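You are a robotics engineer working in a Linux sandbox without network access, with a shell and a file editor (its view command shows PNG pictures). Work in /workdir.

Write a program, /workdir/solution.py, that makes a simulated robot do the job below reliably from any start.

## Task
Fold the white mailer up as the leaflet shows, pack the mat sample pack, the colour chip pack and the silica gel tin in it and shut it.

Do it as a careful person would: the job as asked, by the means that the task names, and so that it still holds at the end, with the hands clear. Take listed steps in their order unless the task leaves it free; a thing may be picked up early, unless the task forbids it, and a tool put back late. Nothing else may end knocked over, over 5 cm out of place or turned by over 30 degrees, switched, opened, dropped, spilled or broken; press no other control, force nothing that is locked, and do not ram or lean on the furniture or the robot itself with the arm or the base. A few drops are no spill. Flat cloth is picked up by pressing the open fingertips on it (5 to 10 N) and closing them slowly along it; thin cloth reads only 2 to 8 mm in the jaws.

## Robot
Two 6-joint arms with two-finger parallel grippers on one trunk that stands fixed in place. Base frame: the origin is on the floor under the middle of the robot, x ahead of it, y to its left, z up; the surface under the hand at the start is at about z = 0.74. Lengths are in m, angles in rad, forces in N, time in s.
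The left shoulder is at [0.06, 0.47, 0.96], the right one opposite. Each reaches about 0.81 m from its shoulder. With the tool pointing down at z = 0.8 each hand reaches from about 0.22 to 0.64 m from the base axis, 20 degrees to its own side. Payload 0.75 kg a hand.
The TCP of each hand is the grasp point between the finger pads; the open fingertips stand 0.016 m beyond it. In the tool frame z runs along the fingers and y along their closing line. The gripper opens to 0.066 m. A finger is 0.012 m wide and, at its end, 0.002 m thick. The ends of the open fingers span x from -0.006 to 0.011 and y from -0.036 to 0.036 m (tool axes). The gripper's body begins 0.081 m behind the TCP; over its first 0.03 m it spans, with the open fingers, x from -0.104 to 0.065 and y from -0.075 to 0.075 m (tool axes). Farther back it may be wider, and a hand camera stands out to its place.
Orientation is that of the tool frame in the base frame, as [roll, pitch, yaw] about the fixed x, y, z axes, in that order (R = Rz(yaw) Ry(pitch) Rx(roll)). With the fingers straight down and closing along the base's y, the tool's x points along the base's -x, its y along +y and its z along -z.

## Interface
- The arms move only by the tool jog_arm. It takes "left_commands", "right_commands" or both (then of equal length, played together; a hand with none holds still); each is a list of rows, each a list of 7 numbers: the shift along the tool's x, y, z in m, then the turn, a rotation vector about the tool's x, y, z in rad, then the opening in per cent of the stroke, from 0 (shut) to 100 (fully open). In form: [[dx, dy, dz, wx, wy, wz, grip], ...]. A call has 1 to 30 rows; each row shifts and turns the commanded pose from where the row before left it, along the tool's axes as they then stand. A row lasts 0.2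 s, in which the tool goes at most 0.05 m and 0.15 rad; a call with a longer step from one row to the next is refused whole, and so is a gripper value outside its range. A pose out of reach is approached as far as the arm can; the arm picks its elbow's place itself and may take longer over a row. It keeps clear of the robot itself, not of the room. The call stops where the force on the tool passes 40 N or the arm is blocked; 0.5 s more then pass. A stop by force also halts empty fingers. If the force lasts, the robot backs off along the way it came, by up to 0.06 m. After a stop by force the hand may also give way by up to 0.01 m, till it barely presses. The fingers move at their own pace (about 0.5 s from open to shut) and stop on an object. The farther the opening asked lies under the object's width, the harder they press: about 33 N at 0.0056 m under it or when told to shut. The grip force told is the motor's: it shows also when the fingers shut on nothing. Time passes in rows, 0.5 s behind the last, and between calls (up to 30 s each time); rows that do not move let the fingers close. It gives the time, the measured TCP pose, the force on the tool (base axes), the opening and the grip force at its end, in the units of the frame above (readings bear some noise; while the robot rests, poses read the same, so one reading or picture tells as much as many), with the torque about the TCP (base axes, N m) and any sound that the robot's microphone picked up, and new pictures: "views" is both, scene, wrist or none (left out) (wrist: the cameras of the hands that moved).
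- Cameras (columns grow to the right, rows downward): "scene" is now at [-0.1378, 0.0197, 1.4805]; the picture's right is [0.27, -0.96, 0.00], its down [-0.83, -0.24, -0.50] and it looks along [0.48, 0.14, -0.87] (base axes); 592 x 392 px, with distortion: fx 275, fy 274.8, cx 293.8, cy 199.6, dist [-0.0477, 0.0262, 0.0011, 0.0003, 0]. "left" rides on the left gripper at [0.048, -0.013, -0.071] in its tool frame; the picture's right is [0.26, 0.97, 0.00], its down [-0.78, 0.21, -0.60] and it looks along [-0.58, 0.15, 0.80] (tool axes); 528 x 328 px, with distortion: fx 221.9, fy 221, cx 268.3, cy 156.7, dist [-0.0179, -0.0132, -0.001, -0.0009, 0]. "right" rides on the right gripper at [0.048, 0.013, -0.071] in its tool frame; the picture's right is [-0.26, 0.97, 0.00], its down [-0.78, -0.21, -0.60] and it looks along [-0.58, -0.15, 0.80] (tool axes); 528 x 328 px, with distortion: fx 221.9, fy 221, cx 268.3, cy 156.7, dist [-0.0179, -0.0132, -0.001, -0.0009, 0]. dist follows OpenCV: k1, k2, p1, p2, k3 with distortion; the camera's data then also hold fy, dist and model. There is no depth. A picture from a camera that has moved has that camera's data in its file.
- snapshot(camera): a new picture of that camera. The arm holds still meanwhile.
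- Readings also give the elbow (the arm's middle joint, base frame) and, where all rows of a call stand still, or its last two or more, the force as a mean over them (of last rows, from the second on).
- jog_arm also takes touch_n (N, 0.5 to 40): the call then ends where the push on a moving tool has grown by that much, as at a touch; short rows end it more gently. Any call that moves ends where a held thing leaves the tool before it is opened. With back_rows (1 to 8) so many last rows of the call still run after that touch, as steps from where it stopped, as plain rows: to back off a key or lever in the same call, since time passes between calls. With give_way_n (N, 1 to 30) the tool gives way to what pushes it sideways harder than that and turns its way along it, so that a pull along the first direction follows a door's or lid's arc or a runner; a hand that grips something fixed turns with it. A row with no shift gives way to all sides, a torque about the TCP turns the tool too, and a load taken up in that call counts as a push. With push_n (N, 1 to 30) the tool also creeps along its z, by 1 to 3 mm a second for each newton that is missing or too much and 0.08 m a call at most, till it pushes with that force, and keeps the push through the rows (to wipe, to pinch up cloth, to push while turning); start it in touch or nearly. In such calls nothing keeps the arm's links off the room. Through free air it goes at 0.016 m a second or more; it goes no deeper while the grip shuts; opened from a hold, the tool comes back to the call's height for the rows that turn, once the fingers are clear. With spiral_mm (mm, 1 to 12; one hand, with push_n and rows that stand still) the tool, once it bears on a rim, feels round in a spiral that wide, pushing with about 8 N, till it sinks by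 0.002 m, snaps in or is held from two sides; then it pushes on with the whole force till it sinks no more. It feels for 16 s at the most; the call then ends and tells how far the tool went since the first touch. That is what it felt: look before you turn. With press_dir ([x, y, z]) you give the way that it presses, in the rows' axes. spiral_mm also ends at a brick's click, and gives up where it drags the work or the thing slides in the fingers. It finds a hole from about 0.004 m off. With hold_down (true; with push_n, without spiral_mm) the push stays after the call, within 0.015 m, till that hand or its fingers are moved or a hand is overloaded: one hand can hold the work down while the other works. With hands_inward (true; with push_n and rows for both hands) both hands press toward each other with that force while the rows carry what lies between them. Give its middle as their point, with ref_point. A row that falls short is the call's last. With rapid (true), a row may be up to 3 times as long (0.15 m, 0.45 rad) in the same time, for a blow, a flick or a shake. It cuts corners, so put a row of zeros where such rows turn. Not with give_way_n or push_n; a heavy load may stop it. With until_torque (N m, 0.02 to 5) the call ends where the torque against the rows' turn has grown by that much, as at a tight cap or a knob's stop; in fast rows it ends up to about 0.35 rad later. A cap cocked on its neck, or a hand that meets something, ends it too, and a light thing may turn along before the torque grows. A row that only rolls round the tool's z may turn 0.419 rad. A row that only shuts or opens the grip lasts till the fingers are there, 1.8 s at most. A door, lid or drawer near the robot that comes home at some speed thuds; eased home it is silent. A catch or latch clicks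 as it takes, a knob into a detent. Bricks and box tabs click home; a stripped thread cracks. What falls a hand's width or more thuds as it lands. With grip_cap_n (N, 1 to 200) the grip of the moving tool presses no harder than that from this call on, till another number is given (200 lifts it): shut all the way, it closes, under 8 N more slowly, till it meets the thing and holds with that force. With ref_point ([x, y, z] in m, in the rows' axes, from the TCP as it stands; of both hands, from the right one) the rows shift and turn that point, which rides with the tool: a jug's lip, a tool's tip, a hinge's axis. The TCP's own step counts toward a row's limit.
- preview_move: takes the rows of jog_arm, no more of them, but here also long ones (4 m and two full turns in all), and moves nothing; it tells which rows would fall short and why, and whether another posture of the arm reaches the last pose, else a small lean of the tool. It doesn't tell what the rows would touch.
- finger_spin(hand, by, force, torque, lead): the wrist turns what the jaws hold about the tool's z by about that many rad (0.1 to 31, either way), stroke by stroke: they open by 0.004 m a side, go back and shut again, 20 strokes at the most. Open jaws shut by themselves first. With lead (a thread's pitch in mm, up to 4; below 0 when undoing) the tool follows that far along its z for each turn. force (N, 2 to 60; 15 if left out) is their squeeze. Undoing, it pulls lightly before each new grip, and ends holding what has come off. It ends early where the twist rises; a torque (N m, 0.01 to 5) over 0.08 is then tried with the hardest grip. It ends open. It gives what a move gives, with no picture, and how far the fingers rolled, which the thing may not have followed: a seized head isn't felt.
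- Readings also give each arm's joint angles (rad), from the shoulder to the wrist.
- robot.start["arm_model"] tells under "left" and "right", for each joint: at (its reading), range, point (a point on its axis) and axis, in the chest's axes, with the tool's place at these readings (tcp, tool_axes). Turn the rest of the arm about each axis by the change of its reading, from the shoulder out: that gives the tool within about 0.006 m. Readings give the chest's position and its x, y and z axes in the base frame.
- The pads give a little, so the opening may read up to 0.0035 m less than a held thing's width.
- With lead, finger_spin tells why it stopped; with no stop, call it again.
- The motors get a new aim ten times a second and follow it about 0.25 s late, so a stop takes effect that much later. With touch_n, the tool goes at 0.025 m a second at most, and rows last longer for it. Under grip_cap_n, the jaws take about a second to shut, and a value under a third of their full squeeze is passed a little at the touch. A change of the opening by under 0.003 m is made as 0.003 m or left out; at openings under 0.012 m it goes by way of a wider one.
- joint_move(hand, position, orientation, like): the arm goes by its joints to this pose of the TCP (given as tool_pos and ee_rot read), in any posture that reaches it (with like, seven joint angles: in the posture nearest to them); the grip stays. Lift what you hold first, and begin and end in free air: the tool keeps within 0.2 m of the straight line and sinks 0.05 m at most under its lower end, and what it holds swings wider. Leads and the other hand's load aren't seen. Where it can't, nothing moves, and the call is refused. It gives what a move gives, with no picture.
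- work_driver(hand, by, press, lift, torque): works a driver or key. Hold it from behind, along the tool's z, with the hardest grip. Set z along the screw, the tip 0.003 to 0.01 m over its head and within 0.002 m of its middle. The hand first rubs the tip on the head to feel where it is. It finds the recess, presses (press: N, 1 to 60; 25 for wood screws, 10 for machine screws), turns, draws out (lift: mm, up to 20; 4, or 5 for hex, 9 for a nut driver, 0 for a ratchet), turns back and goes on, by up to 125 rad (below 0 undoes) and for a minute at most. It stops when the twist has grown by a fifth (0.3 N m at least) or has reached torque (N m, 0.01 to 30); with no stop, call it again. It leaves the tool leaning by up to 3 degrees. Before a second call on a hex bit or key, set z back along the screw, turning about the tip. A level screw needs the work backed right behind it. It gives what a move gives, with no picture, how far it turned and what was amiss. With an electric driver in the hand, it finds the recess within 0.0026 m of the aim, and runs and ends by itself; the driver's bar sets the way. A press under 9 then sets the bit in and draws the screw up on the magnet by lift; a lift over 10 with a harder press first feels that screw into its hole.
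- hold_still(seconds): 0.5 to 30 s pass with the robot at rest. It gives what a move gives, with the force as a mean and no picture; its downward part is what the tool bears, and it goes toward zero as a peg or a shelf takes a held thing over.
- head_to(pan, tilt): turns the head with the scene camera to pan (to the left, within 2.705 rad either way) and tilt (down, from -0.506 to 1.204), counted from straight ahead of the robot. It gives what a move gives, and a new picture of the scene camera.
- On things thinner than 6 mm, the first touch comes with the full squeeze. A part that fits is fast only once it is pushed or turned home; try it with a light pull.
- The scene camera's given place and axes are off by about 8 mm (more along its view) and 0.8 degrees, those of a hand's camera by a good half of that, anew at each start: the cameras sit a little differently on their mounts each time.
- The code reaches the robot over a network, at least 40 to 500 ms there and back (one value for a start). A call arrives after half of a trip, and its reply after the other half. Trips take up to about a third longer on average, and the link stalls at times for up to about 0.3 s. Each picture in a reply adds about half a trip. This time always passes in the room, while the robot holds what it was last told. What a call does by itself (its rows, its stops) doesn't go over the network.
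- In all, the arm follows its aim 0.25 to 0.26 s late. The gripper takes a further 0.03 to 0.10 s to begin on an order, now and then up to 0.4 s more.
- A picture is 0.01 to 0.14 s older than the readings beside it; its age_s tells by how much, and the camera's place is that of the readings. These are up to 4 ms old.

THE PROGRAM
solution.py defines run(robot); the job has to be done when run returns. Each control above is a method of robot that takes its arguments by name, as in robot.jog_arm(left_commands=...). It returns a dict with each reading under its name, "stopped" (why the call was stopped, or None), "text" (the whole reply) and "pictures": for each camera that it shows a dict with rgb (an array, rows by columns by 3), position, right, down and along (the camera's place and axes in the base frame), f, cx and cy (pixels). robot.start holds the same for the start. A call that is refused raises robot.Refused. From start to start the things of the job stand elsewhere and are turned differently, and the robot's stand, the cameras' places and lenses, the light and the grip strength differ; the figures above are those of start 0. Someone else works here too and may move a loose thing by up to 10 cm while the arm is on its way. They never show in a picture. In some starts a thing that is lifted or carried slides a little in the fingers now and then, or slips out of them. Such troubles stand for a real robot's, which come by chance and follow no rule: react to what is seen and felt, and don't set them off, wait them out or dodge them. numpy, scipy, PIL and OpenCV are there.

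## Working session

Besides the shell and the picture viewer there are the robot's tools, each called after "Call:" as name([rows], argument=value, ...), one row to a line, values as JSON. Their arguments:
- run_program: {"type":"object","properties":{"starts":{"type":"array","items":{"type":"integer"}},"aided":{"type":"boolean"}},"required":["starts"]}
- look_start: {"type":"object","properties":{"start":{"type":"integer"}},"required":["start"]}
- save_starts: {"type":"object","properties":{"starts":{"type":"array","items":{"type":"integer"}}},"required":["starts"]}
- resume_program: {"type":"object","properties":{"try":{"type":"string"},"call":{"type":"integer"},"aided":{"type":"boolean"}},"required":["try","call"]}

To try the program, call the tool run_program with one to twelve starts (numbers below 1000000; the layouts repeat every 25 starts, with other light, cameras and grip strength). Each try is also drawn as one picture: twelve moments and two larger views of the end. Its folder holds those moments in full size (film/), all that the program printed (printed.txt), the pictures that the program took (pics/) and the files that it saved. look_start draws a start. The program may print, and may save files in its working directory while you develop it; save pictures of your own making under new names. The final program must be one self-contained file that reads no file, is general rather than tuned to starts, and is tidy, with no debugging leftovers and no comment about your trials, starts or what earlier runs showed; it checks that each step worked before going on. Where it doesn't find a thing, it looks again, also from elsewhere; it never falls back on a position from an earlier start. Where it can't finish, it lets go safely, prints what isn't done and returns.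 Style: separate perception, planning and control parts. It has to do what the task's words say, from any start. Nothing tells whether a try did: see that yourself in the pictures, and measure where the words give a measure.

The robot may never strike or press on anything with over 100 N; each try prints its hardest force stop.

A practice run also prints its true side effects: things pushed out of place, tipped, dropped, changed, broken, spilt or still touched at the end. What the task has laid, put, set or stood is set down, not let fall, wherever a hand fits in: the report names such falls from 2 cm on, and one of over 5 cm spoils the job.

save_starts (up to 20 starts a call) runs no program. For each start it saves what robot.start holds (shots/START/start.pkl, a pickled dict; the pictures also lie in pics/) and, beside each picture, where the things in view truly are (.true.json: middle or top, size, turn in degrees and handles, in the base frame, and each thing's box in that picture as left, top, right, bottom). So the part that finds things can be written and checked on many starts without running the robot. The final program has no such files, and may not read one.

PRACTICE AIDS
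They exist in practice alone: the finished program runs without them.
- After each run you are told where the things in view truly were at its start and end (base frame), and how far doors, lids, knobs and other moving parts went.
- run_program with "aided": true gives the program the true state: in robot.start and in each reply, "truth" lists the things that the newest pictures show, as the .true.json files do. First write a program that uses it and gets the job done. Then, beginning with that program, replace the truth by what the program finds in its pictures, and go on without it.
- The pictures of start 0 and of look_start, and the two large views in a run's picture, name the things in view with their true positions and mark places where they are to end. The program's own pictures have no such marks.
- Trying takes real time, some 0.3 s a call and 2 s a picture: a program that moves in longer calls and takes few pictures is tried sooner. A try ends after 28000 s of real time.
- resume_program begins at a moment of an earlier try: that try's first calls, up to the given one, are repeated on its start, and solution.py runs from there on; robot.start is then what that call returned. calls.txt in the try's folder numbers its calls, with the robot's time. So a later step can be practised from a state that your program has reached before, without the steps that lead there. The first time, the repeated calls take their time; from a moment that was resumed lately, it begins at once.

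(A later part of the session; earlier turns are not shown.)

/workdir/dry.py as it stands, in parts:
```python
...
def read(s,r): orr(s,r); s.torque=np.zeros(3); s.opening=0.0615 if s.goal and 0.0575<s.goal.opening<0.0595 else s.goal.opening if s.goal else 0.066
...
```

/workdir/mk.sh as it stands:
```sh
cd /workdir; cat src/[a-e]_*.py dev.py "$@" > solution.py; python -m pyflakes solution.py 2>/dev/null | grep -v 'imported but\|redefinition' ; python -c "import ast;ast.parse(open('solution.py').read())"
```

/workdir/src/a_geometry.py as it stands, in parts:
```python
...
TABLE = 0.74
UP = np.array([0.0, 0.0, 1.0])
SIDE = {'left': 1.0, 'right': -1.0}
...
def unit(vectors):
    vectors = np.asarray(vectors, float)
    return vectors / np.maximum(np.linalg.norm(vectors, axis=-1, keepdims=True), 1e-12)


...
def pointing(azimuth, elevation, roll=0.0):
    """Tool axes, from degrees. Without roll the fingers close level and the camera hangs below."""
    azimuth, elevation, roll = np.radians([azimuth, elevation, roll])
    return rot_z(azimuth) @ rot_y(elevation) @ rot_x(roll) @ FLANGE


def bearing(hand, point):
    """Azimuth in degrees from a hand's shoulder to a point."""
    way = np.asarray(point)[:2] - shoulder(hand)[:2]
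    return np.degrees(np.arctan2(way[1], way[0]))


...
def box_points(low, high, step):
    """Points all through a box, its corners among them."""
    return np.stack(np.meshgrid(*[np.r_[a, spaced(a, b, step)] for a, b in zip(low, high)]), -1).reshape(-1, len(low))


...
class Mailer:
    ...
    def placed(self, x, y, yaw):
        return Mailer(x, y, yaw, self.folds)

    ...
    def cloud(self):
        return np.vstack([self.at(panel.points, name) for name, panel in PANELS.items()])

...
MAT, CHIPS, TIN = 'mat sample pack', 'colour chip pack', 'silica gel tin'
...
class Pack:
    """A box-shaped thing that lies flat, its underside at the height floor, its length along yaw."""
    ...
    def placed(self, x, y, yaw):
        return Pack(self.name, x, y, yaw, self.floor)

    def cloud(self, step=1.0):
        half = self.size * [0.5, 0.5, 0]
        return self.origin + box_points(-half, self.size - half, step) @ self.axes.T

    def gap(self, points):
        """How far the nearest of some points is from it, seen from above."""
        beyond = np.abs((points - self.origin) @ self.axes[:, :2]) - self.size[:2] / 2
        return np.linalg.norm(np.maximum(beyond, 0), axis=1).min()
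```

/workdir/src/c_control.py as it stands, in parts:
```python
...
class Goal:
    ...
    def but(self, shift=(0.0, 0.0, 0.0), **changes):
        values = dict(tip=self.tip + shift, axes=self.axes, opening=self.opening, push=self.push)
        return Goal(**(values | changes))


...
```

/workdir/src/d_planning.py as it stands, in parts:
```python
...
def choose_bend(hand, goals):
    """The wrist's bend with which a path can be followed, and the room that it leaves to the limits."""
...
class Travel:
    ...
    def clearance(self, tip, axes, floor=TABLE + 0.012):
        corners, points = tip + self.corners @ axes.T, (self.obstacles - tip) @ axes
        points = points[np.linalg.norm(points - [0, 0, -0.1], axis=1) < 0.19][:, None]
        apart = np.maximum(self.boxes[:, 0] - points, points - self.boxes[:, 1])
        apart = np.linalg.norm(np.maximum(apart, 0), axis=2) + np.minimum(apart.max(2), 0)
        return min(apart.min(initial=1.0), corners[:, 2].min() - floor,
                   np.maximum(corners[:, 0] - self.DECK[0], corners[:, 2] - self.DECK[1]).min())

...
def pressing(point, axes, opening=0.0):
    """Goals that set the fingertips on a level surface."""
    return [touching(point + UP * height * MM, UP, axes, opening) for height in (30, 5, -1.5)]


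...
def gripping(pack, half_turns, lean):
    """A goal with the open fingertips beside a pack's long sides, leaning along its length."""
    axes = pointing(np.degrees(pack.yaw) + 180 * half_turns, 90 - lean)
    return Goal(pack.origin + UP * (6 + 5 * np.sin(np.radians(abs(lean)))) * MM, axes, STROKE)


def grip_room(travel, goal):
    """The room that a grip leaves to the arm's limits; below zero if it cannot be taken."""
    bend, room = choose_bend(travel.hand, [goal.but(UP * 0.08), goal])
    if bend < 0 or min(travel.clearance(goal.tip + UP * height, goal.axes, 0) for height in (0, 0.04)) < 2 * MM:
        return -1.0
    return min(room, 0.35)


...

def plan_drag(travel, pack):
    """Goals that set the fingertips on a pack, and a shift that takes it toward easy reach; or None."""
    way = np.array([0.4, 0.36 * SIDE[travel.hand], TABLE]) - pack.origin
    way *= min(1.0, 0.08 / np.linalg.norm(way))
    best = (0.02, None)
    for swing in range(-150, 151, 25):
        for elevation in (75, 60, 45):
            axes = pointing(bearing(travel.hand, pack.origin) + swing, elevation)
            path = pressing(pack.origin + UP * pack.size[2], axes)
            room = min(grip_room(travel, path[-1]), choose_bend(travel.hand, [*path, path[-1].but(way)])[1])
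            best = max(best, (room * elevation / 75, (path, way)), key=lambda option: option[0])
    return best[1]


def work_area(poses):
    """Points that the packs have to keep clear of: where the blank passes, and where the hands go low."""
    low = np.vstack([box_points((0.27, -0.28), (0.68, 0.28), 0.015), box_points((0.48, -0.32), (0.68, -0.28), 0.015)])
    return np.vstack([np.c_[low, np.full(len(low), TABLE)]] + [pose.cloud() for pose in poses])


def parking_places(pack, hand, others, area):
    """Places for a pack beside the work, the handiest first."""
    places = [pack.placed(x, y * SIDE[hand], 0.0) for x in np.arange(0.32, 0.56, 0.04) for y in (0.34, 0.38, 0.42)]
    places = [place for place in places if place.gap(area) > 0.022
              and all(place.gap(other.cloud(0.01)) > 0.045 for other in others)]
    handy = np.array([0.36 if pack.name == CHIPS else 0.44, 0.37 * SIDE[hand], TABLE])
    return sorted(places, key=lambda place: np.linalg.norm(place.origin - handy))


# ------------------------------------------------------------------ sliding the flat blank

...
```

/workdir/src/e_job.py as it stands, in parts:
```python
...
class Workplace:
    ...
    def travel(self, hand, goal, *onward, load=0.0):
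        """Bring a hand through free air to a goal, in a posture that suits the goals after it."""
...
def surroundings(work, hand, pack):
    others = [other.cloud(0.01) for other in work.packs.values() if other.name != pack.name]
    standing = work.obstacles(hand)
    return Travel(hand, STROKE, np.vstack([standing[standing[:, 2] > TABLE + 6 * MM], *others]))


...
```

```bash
        plan = plan_carry(surroundings(work, hand, pack), pack, target, steepest)
        if plan is None:
            raise Trouble(f'the {name} cannot be gripped where it lies')
        grip = gripping(pack, plan[1], plan[0])
        if height is None:
            break
        above = grip.but(UP * height)
        if height > 0.05 or np.linalg.norm(turn_of(arm.goal.axes.T @ grip.axes)) > 0.5:
            work.travel(hand, grip.but(UP * 0.085), grip)
        hands.go(hand, above, pace=0.015, grip_cap_n=200)
        view = hands.look(hand)
        seen = fit_pack(view, pack)
        if seen is None:
            del work.packs[name]
            raise Trouble(f'the {name} is not where it was')
        work.packs[name] = seen
    hands.go(hand, grip.but(UP * 0.025), pace=0.012)
    hands.settle(hand)
    hands.go(hand, grip, pace=0.007, touch_n=14)
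    hands.go(hand, grip.but(opening=0), grip_cap_n=28)
    del work.packs[name]
    check_grip(arm, pack)
    outward = np.array([max(Travel.DECK[0] + 0.015 - pack.cloud()[:, 0].min(), 0), 0, 0])
    hands.go(hand, grip.but(UP * 0.022, opening=0), grip.but(UP * 0.022 + outward, opening=0), pace=0.012)
    return gripping(target, plan[2], plan[0]).but(opening=0)


def check_grip(arm, pack):
    if abs(arm.opening - pack.size[1] + 1 * MM) > 3.5 * MM:
        raise Trouble(f'the {pack.name} is not in the jaws')


def drag(work, name):
    """Press on a pack that lies too far out or too far in, and slide it into easy reach."""
    pack = work.packs[name]
    hand = nearer_hand(pack)
    plan = plan_drag(surroundings(work, hand, pack), pack)
    if plan is None:
        raise Trouble(f'the {name} is out of reach')
    path, way = plan
    work.approach(hand, [path[0].but(UP * 0.04), *path], path[-1].but(way))
    del work.packs[name]
    work.bear_down(12.0, hand)
    work.hands.go(hand, work.arms[hand].goal.but(way), pace=0.01)
    work.release(hand)


def set_aside(work, name, area):
    """Carry a pack, low over the table, to a place beside the work."""
    pack = work.packs[name]
    hand, others = nearer_hand(pack), [other for other in work.packs.values() if other is not pack]
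    work.park(OTHER[hand])
    places = [place for place in parking_places(pack, hand, others, area) if bare(work.overview, place.cloud(0.01))]
    around = surroundings(work, hand, pack)
    target = next((place for place in places[:4] if plan_carry(around, pack, place, 40)), None)
    if target is None:
        return drag(work, name)
    lay = pick_up(work, hand, name, target, 40)
    over = lay.but(UP * 0.022)
    if choose_bend(hand, [work.arms[hand].goal, over]) > (0, 0) and work.box.folds['front'] < 30:
        work.hands.go(hand, over, pace=0.02)
    else:
        work.hands.go(hand, work.arms[hand].goal.but(UP * 0.03))
        work.travel(hand, over.but(UP * 0.03), lay, load=pack.size[0] / 2)
    work.hands.go(hand, over, lay, pace=0.008)
    check_grip(work.arms[hand], pack)
    work.hands.go(hand, lay.but(opening=STROKE), grip_cap_n=200)
    work.hands.go(hand, lay.but(UP * 0.085, opening=STROKE), pace=0.015)
    work.packs[name] = work.look_at_pack(hand, target) or target


def put_in(work, name):
    """Lay a pack in the box, on top of those that are in it."""
    pack, box, hands = work.packs[name], work.box, work.hands
    hand, first = nearer_hand(pack), not work.packed
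    floor = TABLE + CARD * MM + sum(PACK_SIZES[other][2] for other in work.packed) * MM
    target, steepest = Pack(name, *box.at([0, 2, 0])[:2], box.yaw, floor), 10 if first else 20
    work.park(OTHER[hand])
    if plan_carry(surroundings(work, hand, pack), pack, target, steepest) is None:
        return set_aside(work, name, work_area([box]))
    lay = pick_up(work, hand, name, target, steepest)
    lay = lay.but(UP * (11 if first else 1) * MM, axes=turn(box.axes[:, 0] * np.radians(2)) @ lay.axes)
    above = lay.but(UP * (TABLE + 0.1 - lay.tip[2]))
    hands.go(hand, work.arms[hand].goal.but(UP * 0.07), pace=0.02)
    work.travel(hand, above, lay, load=pack.size[0] / 2)
    hands.go(hand, above.but(-UP * 0.018), pace=0.012)
    hands.settle(hand)
    check_grip(work.arms[hand], pack)
    hands.go(hand, lay, pace=0.008)
    hands.settle(hand)
    check_grip(work.arms[hand], pack)
    opened = lay.but(opening=pack.size[1] + (3 if first else 7) * MM)
    hands.go(hand, opened, opened, grip_cap_n=200)
    hands.go(hand, above.but(UP * 0.02, opening=opened.opening), pace=0.012)
    work.packed.append(name)


# ----------------------------------------------------------------------- placing the blank

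def slide(work):
    """Press on the blank with both hands and take it toward its place on the bench."""
    box, arms, hands = work.box, work.arms, work.hands
    places, tools, poses = plan_slide(slide_poses(box, bench_for(box, work.bounds), work.bounds))
    paths = {hand: pressing(box.at(places[hand]), tools[hand]) for hand in SIDE}
    for hand, path in paths.items():
        work.travel(hand, path[0].but(UP * 0.05), *path)
    hands.move(paths, pace=0.012)
    work.bear_down(17.0, *SIDE)
    held = {hand: box.local(arms[hand].pose[0]) for hand in SIDE}
    hands.move({hand: [arms[hand].goal.but(pose.at(held[hand]) - box.at(held[hand])) for pose in poses]
                for hand in SIDE}, pace=0.012)
    work.box = poses[-1]
    for _ in range(3):
        lags = {hand: (poses[-1].at(held[hand]) - arms[hand].pose[0]) * [1, 1, 0] for hand in SIDE}
        if max(map(np.linalg.norm, lags.values())) < 2.5 * MM:
            break
        hands.move({hand: [arms[hand].goal.but(np.clip(lags[hand], -0.012, 0.012))] for hand in SIDE}, pace=0.004)
    work.release(*SIDE)
    work.survey()


# ---------------------------------------------------------------------------- the walls

def pinch_up(work, hand, name, place, azimuth, tilt, squeeze):
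    """Start a fold: one finger bears on the card, the other grips the flap's edge and tilts it up.

    The jaws are kept from closing so far that the first finger could wedge itself into the crease.
    """
    arm, hands, panel = work.arms[hand], work.hands, PANELS[name]
    edge = np.max(panel.outline @ panel.outward[:2])
    span, narrow = (edge - panel.outward[:2] @ place) * MM, (edge - panel.outward @ panel.pivot - 0.9) * MM
    work.park(OTHER[hand])
    for look in (True, False):
        foot, upright = work.box.at([*place, CARD]), work.box.tool(azimuth, 90)
        outward = work.box.axes @ panel.outward
        landing = pinching(foot + UP * 2.7 * MM, outward, upright, -5.0, STROKE)
        if look:
            work.travel(hand, landing.but(UP * 0.06), landing, pinching(foot, outward, upright, tilt, span))
            hands.go(hand, landing.but(UP * 0.06))
            work.sight(hand)
    hands.go(hand, landing.but(UP * 0.03), landing.but(UP * 0.005), pace=0.008)
    hands.settle(hand)
    hands.go(hand, landing.but(-UP * 1.5 * MM), pace=0.004)
    work.bear_down(31.0, hand)
    pressed = arm.goal
    for slant in np.arange(-4.4, 1.5, 0.5):
        hands.go(hand, pressed.but(-UP * np.radians(slant + 5) * STROKE / 2,
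                                   axes=pinching(foot, outward, upright, slant, STROKE).axes))
        if arm.torque @ np.cross(outward, UP) < -0.35:
            break
    foot = foot + arm.pose[0] - pinching(foot, outward, upright, slant, STROKE).tip
    push = pressed.push - 2.5 * outward
    shut = pinching(foot, outward, upright, slant, span).but(opening=narrow, push=push)
    hands.go(hand, shut, shut, shut, grip_cap_n=squeeze)
    gripped = arm.opening
    foot = foot + arm.pose[0] - pinching(foot, outward, upright, slant, gripped).tip
    if narrow + 0.5 * MM < gripped < STROKE - 0.6 * MM:
        with suppress(Trouble):
            hands.go(hand, *[pinching(foot, outward, upright, angle, gripped).but(opening=narrow, push=push)
                             for angle in spaced(slant, tilt, 3)], pace=0.008)
            hands.wait(15)
    widening = arm.goal.axes[:, 1] * finger_toward(arm.goal.axes, outward) * (STROKE - arm.opening) / 2
    opened = arm.goal.but(tip=arm.pose[0] + widening, push=-UP * 3, opening=STROKE)
    hands.go(hand, opened, grip_cap_n=200)
    clear = opened.but(-0.012 * opened.axes[:, 2], push=np.zeros(3))
    hands.go(hand, clear, clear.but(UP * 0.06), pace=0.012)
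    work.survey(work.box.folded({name: 0.47 * tilt}), work.box)


def reach(work, stroke):
    way_in = stroke.way_in()
    work.travel(stroke.hand, *way_in, *stroke.goals)
    work.hands.go(stroke.hand, *way_in[:-1], pace=0.01)
    work.hands.settle(stroke.hand, 1.5 * MM)
    work.hands.go(stroke.hand, way_in[-1], pace=0.008)


def overbend(work, stroke, seconds, leave):
    """Bend a crease well past its place and hold it there, so that it springs back to near its place."""
    work.hands.go(stroke.hand, *stroke.goals, pace=0.008)
    work.hands.wait(seconds)
    back = stroke.way_back()
    work.hands.go(stroke.hand, *back, *[back[-1].but(work.box.axes @ shift * MM) for shift in leave], pace=0.015)
    work.box = work.box.folded({stroke.crease: resting(min(stroke.folds[-1], 143))})


def prop_back(work):
    """Rock the blank by its front flap, slip a finger under the lid, and raise the back wall part way."""
    box = work.box
    work.park('right')
    work.hold('left', (-45, -100), box.tool(0, 62, -90), 8)
    stroke = back_stroke(box, max(9, box.folds['back'] - 4), 74)
    reach(work, stroke)
    work.release('left')
    work.hold('left', (-30, -15), box.tool(30, 70, 90), 20)
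    overbend(work, stroke, 10, [(90, 5, 0), (90, 5, 60)])
    work.release('left')
    work.survey(box.folded({'back': 38, 'lid': box.folds['lid'] + 7}), box)


def raise_front(work):
    box = work.box
    work.park('right')
    work.hold('left', (-50, 30), box.tool(-8, 62, 105), 26)
    stroke = front_stroke(box, min(box.folds['front'], 60), 149)
    reach(work, stroke)
    overbend(work, stroke, 20, [(0, -5, 60)])
    work.release('left')
    work.survey(work.box, box)


def raise_back(work):
    box = work.box
    work.park('right')
    work.hold('left', (-145, -25), box.tool(15, 52, -45), 31)
    stroke = back_stroke(box, box.folds['back'] - 4, 153)
    reach(work, stroke)
    overbend(work, stroke, 20, [(90, 10, 0), (90, 10, 50)])
    work.release('left')
    work.survey(box.folded({'back': 83, 'front': box.folds['front'] - 7, 'lid': box.folds['lid'] + 7}), box)


def hold_for_side(work, s):
    """Hold the base down with the open fingers of the far hand, astride the other side's wall."""
    work.park(HAND_AT[s])
    work.hold(HAND_AT[-s], (-93 * s, 3), sided(work.box, -s, 180, 93, -90, 13), 22, STROKE)


def turn_ears_in(work, s, walls):
    box, holder = work.box, HAND_AT[-s]
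    if work.locked:
        hold_for_side(work, s)
    else:
        work.park(HAND_AT[s])
        work.hold(holder, (-45 * s, 0), sided(box, s, 30, 80, 90), 20)
    for wall in walls:
        stroke = ear_stroke(work.box, wall, s)
        reach(work, stroke)
        overbend(work, stroke, 15, [(50 * s, 0, 30), (60 * s, 0, 80)])
    work.release(holder, height=0.1)
    work.survey(work.box.folded({wall: box.folds[wall] - 7 for wall in ('front', 'back')}), box)


def square_walls(work, walls):
    """Nudge the front and back walls upright, so that a side wall will pass over their ears."""
    box = work.box
    hold_for_side(work, 1)
    for wall in walls:
        stroke, leave = {'front': (front_stroke(box, box.folds['front'] - 6, 93, 68), [(0, -15, 0), (0, -15, 60)]),
                         'back': (back_stroke(box, box.folds['back'] - 6, 90), [(0, 25, 0), (90, 25, 0), (90, 25, 50)])
                         }[wall]
        reach(work, stroke)
        work.hands.go('right', *[goal.but(push=0.4 * goal.push) for goal in stroke.goals], pace=0.008)
        work.hands.wait(3)
        work.hands.go('right', *[stroke.goals[-1].but(box.axes @ shift * MM, push=np.zeros(3)) for shift in leave],
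                      pace=0.01)
    work.release('left', height=0.1)
    work.survey(box.folded(dict.fromkeys(walls, 85)), box)


def raise_side(work, s):
    box = work.box
    hold_for_side(work, s)
    stroke = raising_stroke(box, s)
    reach(work, stroke)
    overbend(work, stroke, 10, [(25 * s, 0, 5), (40 * s, 0, 40)])
    work.release(HAND_AT[-s], height=0.1)
    work.survey(box.folded(dict(zip(side_names(s), (50, 2, 19)))), box)


def roll_side(work, s):
    """Roll a raised side wall over, squeeze it flat, and draw it down until its tabs click into their slots."""
    box, hand, hands = work.box, HAND_AT[s], work.hands
    arm, clicks = work.arms[hand], hands.clicks
    hold_for_side(work, s)
    flat = Goal(box.at([94 * s, 0, 23]), sided(box, s, 180, 93, -90, 12), 0.0)
    if box.folds['top' + MARK[s]] + box.folds['inner' + MARK[s]] < 130:
        stroke = rolling_stroke(box, s)
        reach(work, stroke)
        hands.go(hand, *stroke.goals, pace=0.006)
    else:
        work.approach(hand, [flat.but(-back * flat.axes[:, 2], opening=0.06) for back in (0.08, 0.055, 0)])
    hands.work(hand, flat.but(-0.003 * s * box.axes[:, 0], opening=0.027), flat, grip_cap_n=33)
    flat = flat.but(tip=arm.pose[0])
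    hands.work(hand, flat, grip_cap_n=15)
    for force in (26, 30, 34, 38):
        if hands.clicks == clicks and 5 * MM < arm.opening < 14 * MM:
            hands.work(hand, flat.but(push=-UP * force))
    eased = flat.but(tip=arm.pose[0])
    hands.work(hand, eased, eased.but(opening=0.03), grip_cap_n=200)
    hands.go(hand, eased.but(-0.07 * eased.axes[:, 2], opening=0.03), pace=0.012)
    if hands.clicks > clicks:
        work.locked.add(s)
        path = pressing(box.at([94 * s, 0, 65]), sided(box, s, 180, 85, -90, 12))
        hands.go(hand, path[0], path[0], path[0], path[1], pace=0.01)
        hands.settle(hand)
        hands.go(hand, path[2], pace=0.005)
        work.bear_down(30.0, hand)
        work.release(hand)
    work.release(HAND_AT[-s], height=0.1)
    shapes = [box.folded(dict(zip(side_names(s), folds))) for folds in ((88, 72, 105), (70, 50, 50))] + [box]
    work.survey(*([box.folded({'back': 89})] if s in work.locked else shapes))


# ------------------------------------------------------------------------------ the lid

def swing_lid(work, held, free, seconds):
    """While the left hand holds the box by its wall, bend the lid to one fold and let it go at another."""
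    box, hands, holder = work.box, work.hands, work.arms['left']
    work.park('right')
    wall = Goal(box.at([-94, -3, 24]), sided(box, -1, 180, 93, -90, 18), 0.03)
    work.approach('left', [wall.but(-back * wall.axes[:, 2]) for back in (0.075, 0.05, 0)])
    hands.work('left', wall.but(opening=0.0), grip_cap_n=200)
    if not 5 * MM < holder.opening < 14 * MM:
        raise Trouble('the side wall is not in the jaws')
    hands.work('left', holder.goal.but(tip=holder.pose[0], push=2 * box.axes[:, 0] - UP * 24))
    fold, aside = box.folds['lid'], box.axes[:, 0] * 0.09
    grip, way = on_lid(box, fold, STROKE), [on_lid(box, angle) for angle in spaced(fold, held, 6)]
    work.travel('right', grip.but(aside), grip, *way)
    hands.go('right', grip.but(aside), grip.but(aside), grip, pace=0.012)
    hands.work('right', on_lid(box, fold), grip_cap_n=200)
    hands.go('right', *way, pace=0.01)
    hands.wait(seconds)
    hands.go('right', *[on_lid(box, angle) for angle in spaced(held, free, 6)], pace=0.01)
    work.box, grip = box.folded({'lid': free}), on_lid(box, free, STROKE)
    hands.work('right', grip)
    hands.go('right', grip.but(aside), pace=0.015)
    eased = holder.goal.but(tip=holder.pose[0], push=np.zeros(3))
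    hands.work('left', eased, eased.but(opening=0.03))
    hands.go('left', eased.but(-0.08 * eased.axes[:, 2], opening=0.03), pace=0.012)
    work.survey(work.box, box)


def turn_wings_in(work):
    """Take both wings, turn them square to the lid, and bring the lid down so that they enter the box."""
    box, hands, lid = work.box, work.hands, work.box.folds['lid']

    def both(goals_at, **options):
        hands.move({HAND_AT[s]: goals_at(s) for s in (1, -1)}, **options)

    def way(s):
        wing = box.folds['wing' + MARK[s]]
        return ([on_wing(box, s, lid + (2 - lid) * share, wing + (98 - wing) * share).but(push=-UP * 3)
                 for share in spaced(0, 1, 1 / 14)]
                + [on_wing(box, s, fold, 98).but(push=-UP * 4) for fold in spaced(2, 58, 5)])

    grips = {s: on_wing(box, s, lid, box.folds['wing' + MARK[s]], 0.04) for s in (1, -1)}
    work.park('left')
    for s, grip in grips.items():
        above = grip.but(-0.05 * grip.axes[:, 2])
        work.travel(HAND_AT[s], above, grip, *way(s))
        hands.go(HAND_AT[s], above, above)
        hands.settle(HAND_AT[s])
    both(lambda s: [grips[s]], pace=0.01)
    for s, grip in grips.items():
        hands.work(HAND_AT[s], grip.but(opening=0.0), grip_cap_n=200)
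    both(way, pace=0.008)
    hands.wait(20)
    work.box = box.folded({'lid': 33, 'wing+': 87, 'wing-': 87})
    loose = {s: on_wing(box, s, 57, 93, 0.012) for s in (1, -1)}
    both(lambda s: [loose[s]] * 3)
    both(lambda s: [loose[s].but(-0.026 * loose[s].axes[:, 2] + box.axes @ shift * MM)
                    for shift in ((0, 0, 0), (45 * s, 0, 5), (60 * s, 0, 60))], pace=0.01)
    work.survey(work.box, box)


def hold_by_ridge(work):
    """Hold the box down with the left hand's open fingers on top of its side wall, outside the lid's way."""
    box = work.box
    work.park('right')
    on = Goal(box.at([-97, 0, 65.5]), sided(box, -1, 180, 54, 180), STROKE)
    work.approach('left', [on.but(UP * 0.03 - box.axes[:, 0] * 0.025), on.but(UP * 0.007), on.but(-UP * 0.002)])
    work.bear_down(25.0, 'left', inward=4.5 * box.axes[:, 0])


def leave_ridge(work):
    work.release('left', height=0.012)
    work.hands.go('left', work.arms['left'].goal.but(UP * 0.04 - work.box.axes[:, 0] * 0.03))


def bend_tuck(work):
    box, hands = work.box, work.hands
    lid, tuck = box.folds['lid'] + 2, box.folds['tuck']
    hold_by_ridge(work)
    way = [on_tuck(box, lid + (50 - lid) * share, tuck + (92 - tuck) * share) for share in spaced(0, 1, 1 / 14)]
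    grip = on_tuck(box, lid, tuck, 0.05)
    aside = grip.but(-0.05 * grip.axes[:, 2])
    work.travel('right', aside, grip, *way)
    hands.go('right', aside, aside, grip, pace=0.01)
    hands.work('right', grip.but(opening=0.0), grip_cap_n=200)
    hands.go('right', *way, pace=0.01)
    hands.wait(15)
    hands.go('right', on_tuck(box, 46, 75), on_tuck(box, 42, 60), pace=0.01)
    work.box, loose = box.folded({'lid': 39, 'tuck': 52}), on_tuck(box, 41, 55, 0.03)
    hands.work('right', loose)
    hands.go('right', loose.but(-0.05 * loose.axes[:, 2]), pace=0.012)
    leave_ridge(work)
    work.survey(work.box, box)


def shut_lid(work):
    box, hands = work.box, work.hands
    hold_by_ridge(work)
    first, *way = shutting_goals(box)
    work.approach('right', [first.but(-back * first.axes[:, 2]) for back in (0.05, 0.012, 0)], *way)
    hands.go('right', *way, pace=0.005)
    work.box = box.folded({'lid': 85, 'tuck': 96})
    hands.go('right', way[-1].but(tip=work.arms['right'].pose[0], push=-UP * 12))
    hands.wait(20)
    work.release('right')
    leave_ridge(work)
    work.survey(work.box, box.folded({'lid': 50, 'tuck': 72}))


def press_lid(work):
    work.park('left')
    path = pressing(work.box.at([0, -32, 64]), work.box.tool(150, 75, 0))
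    work.approach('right', [path[0].but(UP * 0.03), *path])
    work.hands.go('right', *[path[-1].but(push=-UP * force) for force in (6, 12, 18)], pace=0.004)
    work.hands.wait(25)
    work.release('right')
    work.survey(work.box.folded({'lid': 90, 'tuck': 92}))


# ======================================================================================
# The job
# ======================================================================================

class Job:
    """Chooses each step by what was seen after the one before, so that a step that failed is done again."""

    TRIES = 5

    def __init__(self, robot):
        self.work, self.tries = Workplace(robot), Counter()

    def off_bench(self, shift, swing):
        away = self.work.box.away_from(bench_for(self.work.box, self.work.bounds))
        return away[0] > shift or away[1] > swing

    def steps(self):
        """What is still to do, in order: a name for each step, and what does it."""
        yield from self.preparing()
        yield from self.folding()
        yield from self.packing()
        yield from self.shutting()

    def preparing(self):
        work = self.work
        if not work.calibrated:
            yield 'calibrate the arms', partial(work.calibrate, 3)
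        if work.box.folds['front'] < 30:
            for name in PACK_SIZES:
                if name not in work.packs:
                    yield f'find the {name}', partial(work.seek_pack, name)
            area = work_area(slide_poses(work.box, bench_for(work.box, work.bounds), work.bounds))
            for pack in sorted(work.packs.values(), key=lambda pack: -abs(pack.y)):
                if pack.gap(area) < 0.008:
                    yield f'set the {pack.name} aside', partial(set_aside, work, pack.name, area)
        if work.box.folds['outer+'] + work.box.folds['outer-'] < 15:
            if self.off_bench(*((0.008, 3) if work.box.folds['front'] < 60 else (0.025, 7))):
                yield f'slide the mailer ({self.tries.total() // 8})', partial(slide, work)
        if work.calibrated < 2:
            yield 'calibrate the arms at the bench', partial(work.calibrate, 5)

    def folding(self):
        work, folds = self.work, self.work.box.folds
        for s in (-1, 1):
            if folds['outer' + MARK[s]] < 15 and folds['inner' + MARK[s]] < 9:
                yield f'start the {HAND_AT[s]} inner wall', partial(
                    pinch_up, work, HAND_AT[s], 'inner' + MARK[s], (163 * s, 0), 90, 34, 7.5)
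        if folds['front'] < 10:
            yield 'start the front wall', partial(pinch_up, work, 'right', 'front', (75, -49.5), 180, 31, 9)
        if folds['back'] < 24:
            yield 'prop the back wall', partial(prop_back, work)
        for wall, step in (('front', raise_front), ('back', raise_back)):
            if folds[wall] < 68 and max(folds[wall + ' ear+'], folds[wall + ' ear-']) < 35:
                yield f'raise the {wall} wall', partial(step, work)
        for s in (-1, 1):
            walls = [wall for wall in ('front', 'back') if folds[f'{wall} ear{MARK[s]}'] < 68]
            if walls and folds['outer' + MARK[s]] < 15:
                yield f'turn the {HAND_AT[s]} ears in', partial(turn_ears_in, work, s, walls)
        walls = [wall for wall in ('front', 'back') if folds[wall] < 81]
        if walls and not work.locked and self.tries['square the walls'] < 2:
            yield 'square the walls', partial(square_walls, work, walls)
        for s in (1, -1):
            if folds['outer' + MARK[s]] < 30:
                yield f'raise the {HAND_AT[s]} side wall', partial(raise_side, work, s)
            if s not in work.locked:
                yield f'lock the {HAND_AT[s]} side wall', partial(roll_side, work, s)

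    def packing(self):
        work = self.work
        for name in PACK_SIZES:
            if name not in work.packed:
                if work.box.folds['lid'] > -28:
                    yield 'bend the lid back', partial(swing_lid, work, -66, -38, 20)
                if name not in work.packs:
                    yield f'find the {name} again', partial(work.seek_pack, name)
                yield f'pack the {name}', partial(put_in, work, name)

    def shutting(self):
        work, folds = self.work, self.work.box.folds
        if folds['lid'] < -15:
            yield 'set the lid upright', partial(swing_lid, work, 14, 0, 10)
        if folds['lid'] < 20:
            yield 'turn the wings in', partial(turn_wings_in, work)
        if folds['lid'] < 72 and folds['tuck'] < 35:
            yield 'bend the tuck flap', partial(bend_tuck, work)
        if folds['lid'] < 72:
            yield 'shut the lid', partial(shut_lid, work)
        if not self.tries['press the lid home'] or folds['lid'] < 86:
            yield 'press the lid home', partial(press_lid, work)

    def attempt(self, name, step):
        """Do a step. If it breaks off, get the hands clear and see how things stand."""
        self.tries[name] += 1
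        try:
            step()
        except Trouble as trouble:
            print(f'Could not {name}: {trouble}.')
            self.work.let_go()
            if self.work.calibrated:
                with suppress(Trouble):
                    self.work.survey()

    def do(self):
        """Work until all is done or a step has failed too often. Gives the name of that step, or None."""
        for name, step in iter(lambda: next(self.steps(), None), None):
            if self.tries[name] >= self.TRIES:
                return name
            self.attempt(name, step)
        return None


def run(robot):
    job = Job(robot)
    undone = job.do()
    with suppress(Trouble):
        job.work.park()
    print(f'Not done: could not {undone}, nor the steps after it.' if undone else 'The mailer is packed and shut.')
E
sed -i 's/^from functools import partial/from contextlib import suppress\nfrom functools import partial/' src/a_geometry.py
cat > dev.py <<'E'


# ---------------------------------------------------------------- development harness
import pickle, os, time, traceback
np.set_printoptions(precision=1, suppress=True, linewidth=220)
_f = open('log.txt', 'w'); RESUME=None; STOP=None; EXP=None; MAXFAIL=3; TRACE=()
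def log(*a): print(*a, file=_f, flush=True)
TN={'front wall':'front','back wall':'back','lid':'lid','tuck flap':'tuck'}
for _w,_m in (('left','-'),('right','+')):
    for _a,_b in (('outer wall','outer'),('wall top','top'),('inner wall','inner'),('front ear','front ear'),('back ear','back ear'),('lid wing','wing')): TN[f'{_w} {_a}']=_b+_m
def short(k): return k.replace('front ear','FE').replace('back ear','BE').replace('outer','o').replace('inner','i').replace('top','t').replace('wing','w').replace('front','F').replace('back','B')
class Proxy:
    def __init__(s,robot,n=0): s.robot=robot; s.n=n; s.start=robot.start; s.Refused=robot.Refused; s.last=robot.start; s.F={}; s.P={}; s.said={}; s.step=''; s.note(robot.start)
    def note(s,r):
        for t in r.get('truth') or []:
            if t['name'][13:] in TN and 'now' in t: s.F[TN[t['name'][13:]]]=t['now']
            elif t['name']=='white mailer' or t['name'] in PACK_SIZES:
                p=np.r_[np.array(t['centre'])*1000,t['yaw'],t['tilt']]; s.P[t['name']]=p; o=s.said.setdefault(t['name'],p)
                if np.abs(p-o)[:2].max()>7 and not (s.step.startswith('slide') if t['name']=='white mailer' else t['name'] in s.step and 'find' not in s.step): log('   MOVED',s.n,t['name'][:6],o,'->',p)
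                if np.abs(p-o)[:2].max()>7: s.said[t['name']]=p
    def __getattr__(s,name):
        def f(**k):
            try: r=getattr(s.robot,name)(**k)
            except s.Refused as e: s.n+=1; log('   refused',s.n,name,str(e)[:150]); raise
            s.n+=1; s.last=r; s.note(r)
            ex=[l[:170] for l in r['text'].split('\n') if l and not l.startswith(('clock','left_','right_','chest','head','left joints','right joints','stops so'))]
            if ex and name!='snapshot': log('   !',s.n,*ex)
            if name=='jog_arm' and any(t in s.step for t in TRACE):
                f_=sys._getframe(1)
                while f_.f_code.co_name in ('call','move','go','work','settle','bear_down','both'): f_=f_.f_back
                log('    .',s.n,f'{f_.f_code.co_name}:{f_.f_lineno}',*[err(h,r) for h in SIDE if h+'_commands' in k],tru())
            return r
        return f
import sys
def tru(only=None):
    P=J.work.hands.robot; b=P.P.get('white mailer'); return ('' if b is None else f"[{b[0]:.0f},{b[1]:.0f},{b[3]:.0f},t{b[4]:.0f}] ")+' '.join(sorted(f"{short(k)}={v:.0f}" for k,v in P.F.items() if abs(v)>2.5 and (only is None or k.startswith(only)) and not (k[-1] in '+-' and k[0]!='w' and (1 if k[-1]=='+' else -1) in J.work.locked)))
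def err(h,r=None):
    a=J.work.arms[h]
    if r: a.read(r)
    p,R=a.pose; A=(J.work.box or BENCH).axes; return f"{h[0]} e{np.round(A.T@(p-a.goal.tip)*1000).astype(int)} F{np.round(A.T@a.force).astype(int)} o{a.opening*1000:.1f}".replace('  ',' ').replace('[ ','[')
def flat(o):
    if isinstance(o,Counter): return o
    if isinstance(o,dict): return {k:flat(v) for k,v in o.items()}
    if type(o) in (list,tuple): return type(o)(flat(v) for v in o)
    if type(o).__name__=='View': return ('VIEW',o.picture,o.place,o.axes,o.doubt)
    if type(o).__name__ in ('Goal','Mailer','Pack'): return ('OBJ',type(o).__name__,flat(o.__dict__))
    return o
def unflat(o):
    if isinstance(o,Counter): return o
    if isinstance(o,dict): return {k:unflat(v) for k,v in o.items()}
    if type(o) is tuple and len(o)==5 and isinstance(o[0],str) and o[0]=='VIEW': return View(*o[1:])
    if type(o) is tuple and len(o)==3 and isinstance(o[0],str) and o[0]=='OBJ':
        x=object.__new__(globals()[o[1]]); x.__dict__.update(unflat(o[2])); return x
    if type(o) in (list,tuple): return type(o)(unflat(v) for v in o)
    return o
def mark():
    W=J.work; P=W.hands.robot
    pickle.dump(flat(dict(n=P.n,F=P.F,P=P.P,tries=J.tries,work={k:v for k,v in W.__dict__.items() if k not in('hands','arms')},cal=W.hands.calibration.__dict__,arms={h:{k:v for k,v in a.__dict__.items() if k!='calibration'} for h,a in W.arms.items()})),open(f'mark{P.n}.pkl','wb'))
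def diff(b):
    P=J.work.hands.robot; t=P.P.get('white mailer')
    return ('' if t is None else f"d({b.x*1000-t[0]:.0f},{b.y*1000-t[1]:.0f},{np.degrees(wrap(b.yaw-np.radians(t[3]))):.0f}) ")+' '.join(f"{short(k)}:{v:.0f}" for k,v in b.folds.items() if (abs(P.F[k]-v)>4.5 and k[0]!='t' or abs(P.F[k]-v)>9 if k in P.F else abs(v)>2.5 and not P.F))
class Stop(Exception): pass
_attempt=Job.attempt
def attempt(s,name,step):
    P=s.work.hands.robot; P.step=name; n=P.n; t=time.time(); mark()
    if STOP and STOP in name or s.tries[name]>=MAXFAIL: log('stop before',name,n); raise Stop
    def wrapped():
        try: step()
        except Trouble as e:
            tb=[f for f in traceback.extract_tb(e.__traceback__) if f.name not in('wrapped','go','move','check','call')]; log('   TROUBLE',P.n,str(e)[:120],*[f'{f.name}:{f.lineno}' for f in tb],*[err(h) for h in SIDE if s.work.arms[h].goal],tru()); raise
    _attempt(s,name,wrapped); W=s.work
    x=''
    for k in PACK_SIZES:
        if k in name and k in P.P: x=f'true{P.P[k].astype(int)}'+(f' d({W.packs[k].x*1000-P.P[k][0]:.0f},{W.packs[k].y*1000-P.P[k][1]:.0f},{(np.degrees(W.packs[k].yaw)-P.P[k][3]+90)%180-90:.0f})' if k in W.packs else '')
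    if 'calib' in name: x=f'foot {np.interp([-.08,0,.08],W.bounds[:,1],W.bounds[:,0])*1000} {[k[0] for k in W.packs]} {[len(q) for q in W.hands.calibration.series]}'
    log(f'{n} {name.replace("the ","")} {time.time()-t:.0f}s:',x,*([tru(),'|',diff(W.box) if W.box else '',*SH] if not x or 'calib' in name else [])); SH.clear()
Job.attempt=attempt
SH=[]; _track=track
def track(views,shapes,fixed):
    f=_track(views,shapes,fixed); P=J.work.hands.robot; SH.append(f'{f.agreeing}/{f.expected}')
    pickle.dump(flat(dict(views=views,shapes=shapes,fixed=fixed,F=P.F,P=P.P,step=P.step,got=f.mailer)),open(f'survey{P.n}.pkl','wb')); return f
def run(robot):
    global J
    t0=time.time(); P=Proxy(robot); J=Job(P); W=J.work
    if RESUME:
        s=unflat(pickle.load(open(f'/workdir/runs/{RESUME[0]}/mark{RESUME[1]}.pkl','rb'))); P.n=s['n']; P.F=s['F']|P.F; P.P=s['P']|P.P; W.__dict__.update(s['work']); W.hands.calibration.__dict__.update(s['cal']); J.tries=Counter({k:min(v,1) for k,v in s['tries'].items()})
        for h,a in W.arms.items(): a.__dict__.update(s['arms'][h])
    try:
        log('END',EXP(W) if EXP else J.do()); W.park(); W.hands.wait(20); W.hands.picture('scene'); log('final',tru(),*[P.P.get(k) for k in PACK_SIZES])
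    except Stop: pass
    except Exception: log(traceback.format_exc()[-900:])
    log('calls',P.n,'time',round(time.time()-t0),'cpu',round(time.process_time()))
E
echo "STOP=None" > exp.py; sh mk.sh exp.py
cat > lg.sh <<'E'
cd /workdir; for d in $(ls -d runs/* | tail -${1:-1}); do echo "#### $d"; ln -sfn $d last; cat $d/log.txt | cut -c1-260; done
E
cat > t.py <<'E'
from lib import *
L=pickle.load(open('layouts.pkl','rb'))
class W: pass
for s,(b,P) in L.items():
    d=pickle.load(open(f'shots/{s}/start.pkl','rb')); d['text']=''
    class R: start=d
    w=Workplace(R); w.box=Mailer(*b); w.packs={n:Pack(n,*p) for n,p in P.items()}; w.bounds=np.array([[.66,y] for y in np.arange(-.3,.3,.012)])
    for h,a in w.arms.items(): g=parked(h); a.q=posture(h,g.tip,g.axes)
    t=bench_for(w.box,w.bounds); poses=slide_poses(w.box,t,w.bounds); area=work_area(poses); o=[]
    for p in sorted(w.packs.values(),key=lambda p:-abs(p.y)):
        h=nearer_hand(p); ar=surroundings(w,h,p)
        if p.gap(area)<0.008:
            pl=parking_places(p,h,[q for q in w.packs.values() if q is not p],area); r=next(((q,k) for q in pl[:4] for k in [plan_carry(ar,p,q,40)] if k),None)
            if r: o.append(f'{p.name[0]}>{r[0].x:.2f},{r[0].y:.2f} l{r[1][0]}'); w.packs[p.name]=p=r[0]
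            else: o.append(f'{p.name[0]} DRAG{len(pl)} {plan_drag(ar,p) is not None}'); continue
        k=plan_carry(surroundings(w,h,p),p,Pack(p.name,.417,0,-np.pi/2,TABLE+.014),10 if p.name==MAT else 20)
        if k is None: o.append(p.name[0]+' NOPUT')
    B=w.box; n=[]
    while B.away_from(t)[0]>.005 or B.away_from(t)[1]>1:
        try: _,_,q=plan_slide(slide_poses(B,t,w.bounds))
        except Trouble: n.append('FAIL'); break
        B=q[-1]; n.append(round(B.away_from(t)[1]))
    print(s,*o,n)
E
time python t.py
```

```text
0 m>0.44,-0.38 l0 s>0.48,0.38 l0 [0]
1 c>0.36,0.38 l0 s>0.52,0.38 l20 [83, 10, 0]
2 c>0.36,0.38 l0 s>0.52,0.38 l10 [0]
3 c DRAG0 True [102, 32, 0]
4 c>0.48,0.38 l0 m>0.44,-0.38 l0 [0]
5 s>0.44,0.38 l0 m>0.44,-0.38 l0 c DRAG0 True [0]
6 c>0.36,0.38 l0 s>0.52,0.38 l0 [0]
7 c>0.36,0.38 l0 s>0.52,0.38 l0 m DRAG16 True [0]
8 s>0.56,0.38 l0 m>0.44,-0.38 l0 [0]
9 m>0.44,-0.38 l0 c>0.36,0.38 l0 s>0.52,0.38 l20 [0]
10 m>0.44,-0.38 l0 s>0.52,0.42 l-10 [0]
11 m>0.44,-0.38 l0 s>0.44,0.38 l0 c DRAG0 True [0]
12 s>0.44,0.38 l-20 c DRAG0 False [0]
13 m>0.44,-0.38 l0 [0]
14 m>0.44,-0.38 l0 s>0.48,0.38 l0 [0]
15 m>0.44,-0.38 l10 [0]
16 m>0.44,-0.38 l0 s>0.48,0.42 l0 [75, 0]
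17 m>0.44,-0.38 l0 [0]
18 s>0.44,0.38 l0 m>0.44,-0.38 l-30 [0]
19 m>0.44,-0.38 l0 [0]
20 c>0.36,0.38 l0 m>0.44,-0.38 l0 s>0.52,0.38 l0 [0]
21 m>0.44,-0.38 l0 c>0.32,0.38 l0 [0]
22 c>0.36,0.38 l0 s DRAG6 True [0]
23 c DRAG21 True s>0.44,0.38 l-10 [0]
24 m>0.44,-0.38 l0 c>0.56,0.38 l0 [0]
real	0m32.878s
user	0m32.024s
sys	0m0.676s
```

```bash
cd /workdir; python - <<'E'
p='src/d_planning.py'; s=open(p).read()
def rep(a,b):
    global s
    assert s.count(a)==1,(s.count(a),a)
    s=s.replace(a,b)
a=s.index("def plan_drag"); b=s.index("def work_area")
s=s[:a]+'''def plan_drag(travel, pack):
    """Goals that set the fingertips on a pack, and a shift that takes it toward easy reach; or None."""
    way = np.array([0.4, 0.36 * SIDE[travel.hand], TABLE]) - pack.origin
    way *= min(1.0, 0.08 / np.linalg.norm(way))
    spot, best = pack.origin + UP * pack.size[2] + 0.01 * unit(way), (0.02, None)
    for swing, elevation, roll in product(range(-150, 181, 30), (75, 60, 45), (0, 180)):
        path = pressing(spot, pointing(bearing(travel.hand, spot) + swing, elevation, roll))
        room = min(grip_room(travel, path[-1]), choose_bend(travel.hand, [*path, path[-1].but(way)])[1])
        best = max(best, (room * elevation / 75, (path, way)), key=lambda option: option[0])
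    return best[1]


'''+s[b:]
a=s.index("def parking_places"); b=s.index("# ------------------------------------------------------------------ sliding the flat blank")
s=s[:a]+'''def crowds(pack, other):
    """Whether a pack leaves no room for the other, or for the fingers that will grip it."""
    fingers = other.origin + box_points((-0.015, -0.05, 0), (0.015, 0.05, 0), 0.01) @ other.axes.T
    return pack.gap(np.vstack([other.cloud(0.01), fingers])) < 0.012


def parking_places(pack, hand, others, area):
    """Places for a pack beside the work, the handiest first."""
    places = [pack.placed(x, y * SIDE[hand], 0.0)
              for x, y in product(np.arange(0.31, 0.56, 0.03), (0.335, 0.37, 0.405, 0.44))]
    places = [place for place in places if place.gap(area) > 0.02
              and not any(crowds(place, other) or crowds(other, place) for other in others)]
    handy = np.array([{MAT: 0.43, CHIPS: 0.34, TIN: 0.49}[pack.name], 0.37 * SIDE[hand], TABLE])
    return sorted(places, key=lambda place: np.linalg.norm(place.origin - handy))


'''+s[b:]
open(p,'w').write(s)
E
sed -i 's/^from functools import partial/from functools import partial\nfrom itertools import product/' src/a_geometry.py
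sed -i 's/^    print(s,\*o,n)/    if any(k in " ".join(o) for k in ("DRAG","NOPUT")): print(s,*o,n)/' t.py; cat >> t.py <<'E'
    if s==12:
        p=Pack(CHIPS,*P[CHIPS]); ar=surroundings(w,'left',p)
        for l in range(-40,41,20):
            for k in (0,1): g=gripping(p,k,l); print(l,k,np.round(choose_bend('left',[g.but(UP*.08),g]),2),round(ar.clearance(g.tip,g.axes,0)*1000),end=' | ')
        print()
E
python t.py
```

```text
7 c>0.34,0.37 l0 s>0.49,0.37 l0 m DRAG30 True [0]
12 s>0.49,0.37 l-20 c DRAG13 True [0]
-40 0 [1.  0.7] -85 | -40 1 [1.  0.4] -3 | -20 0 [1.  0.5] -35 | -20 1 [1.  0.6] -6 | 0 0 [1.  0.6] -28 | 0 1 [1.  0.6] -16 | 20 0 [1.  0.4] -16 | 20 1 [1.  0.5] -26 | 40 0 [1.  0.3] -8 | 40 1 [1.  0.4] -58 | 
22 c>0.34,0.37 l0 s DRAG17 True [0]
23 c DRAG36 True s>0.49,0.37 l-10 [0]
```

```bash
cd /workdir; echo "STOP='prop'" > exp.py; sh mk.sh exp.py
```

```text
(no output)
```

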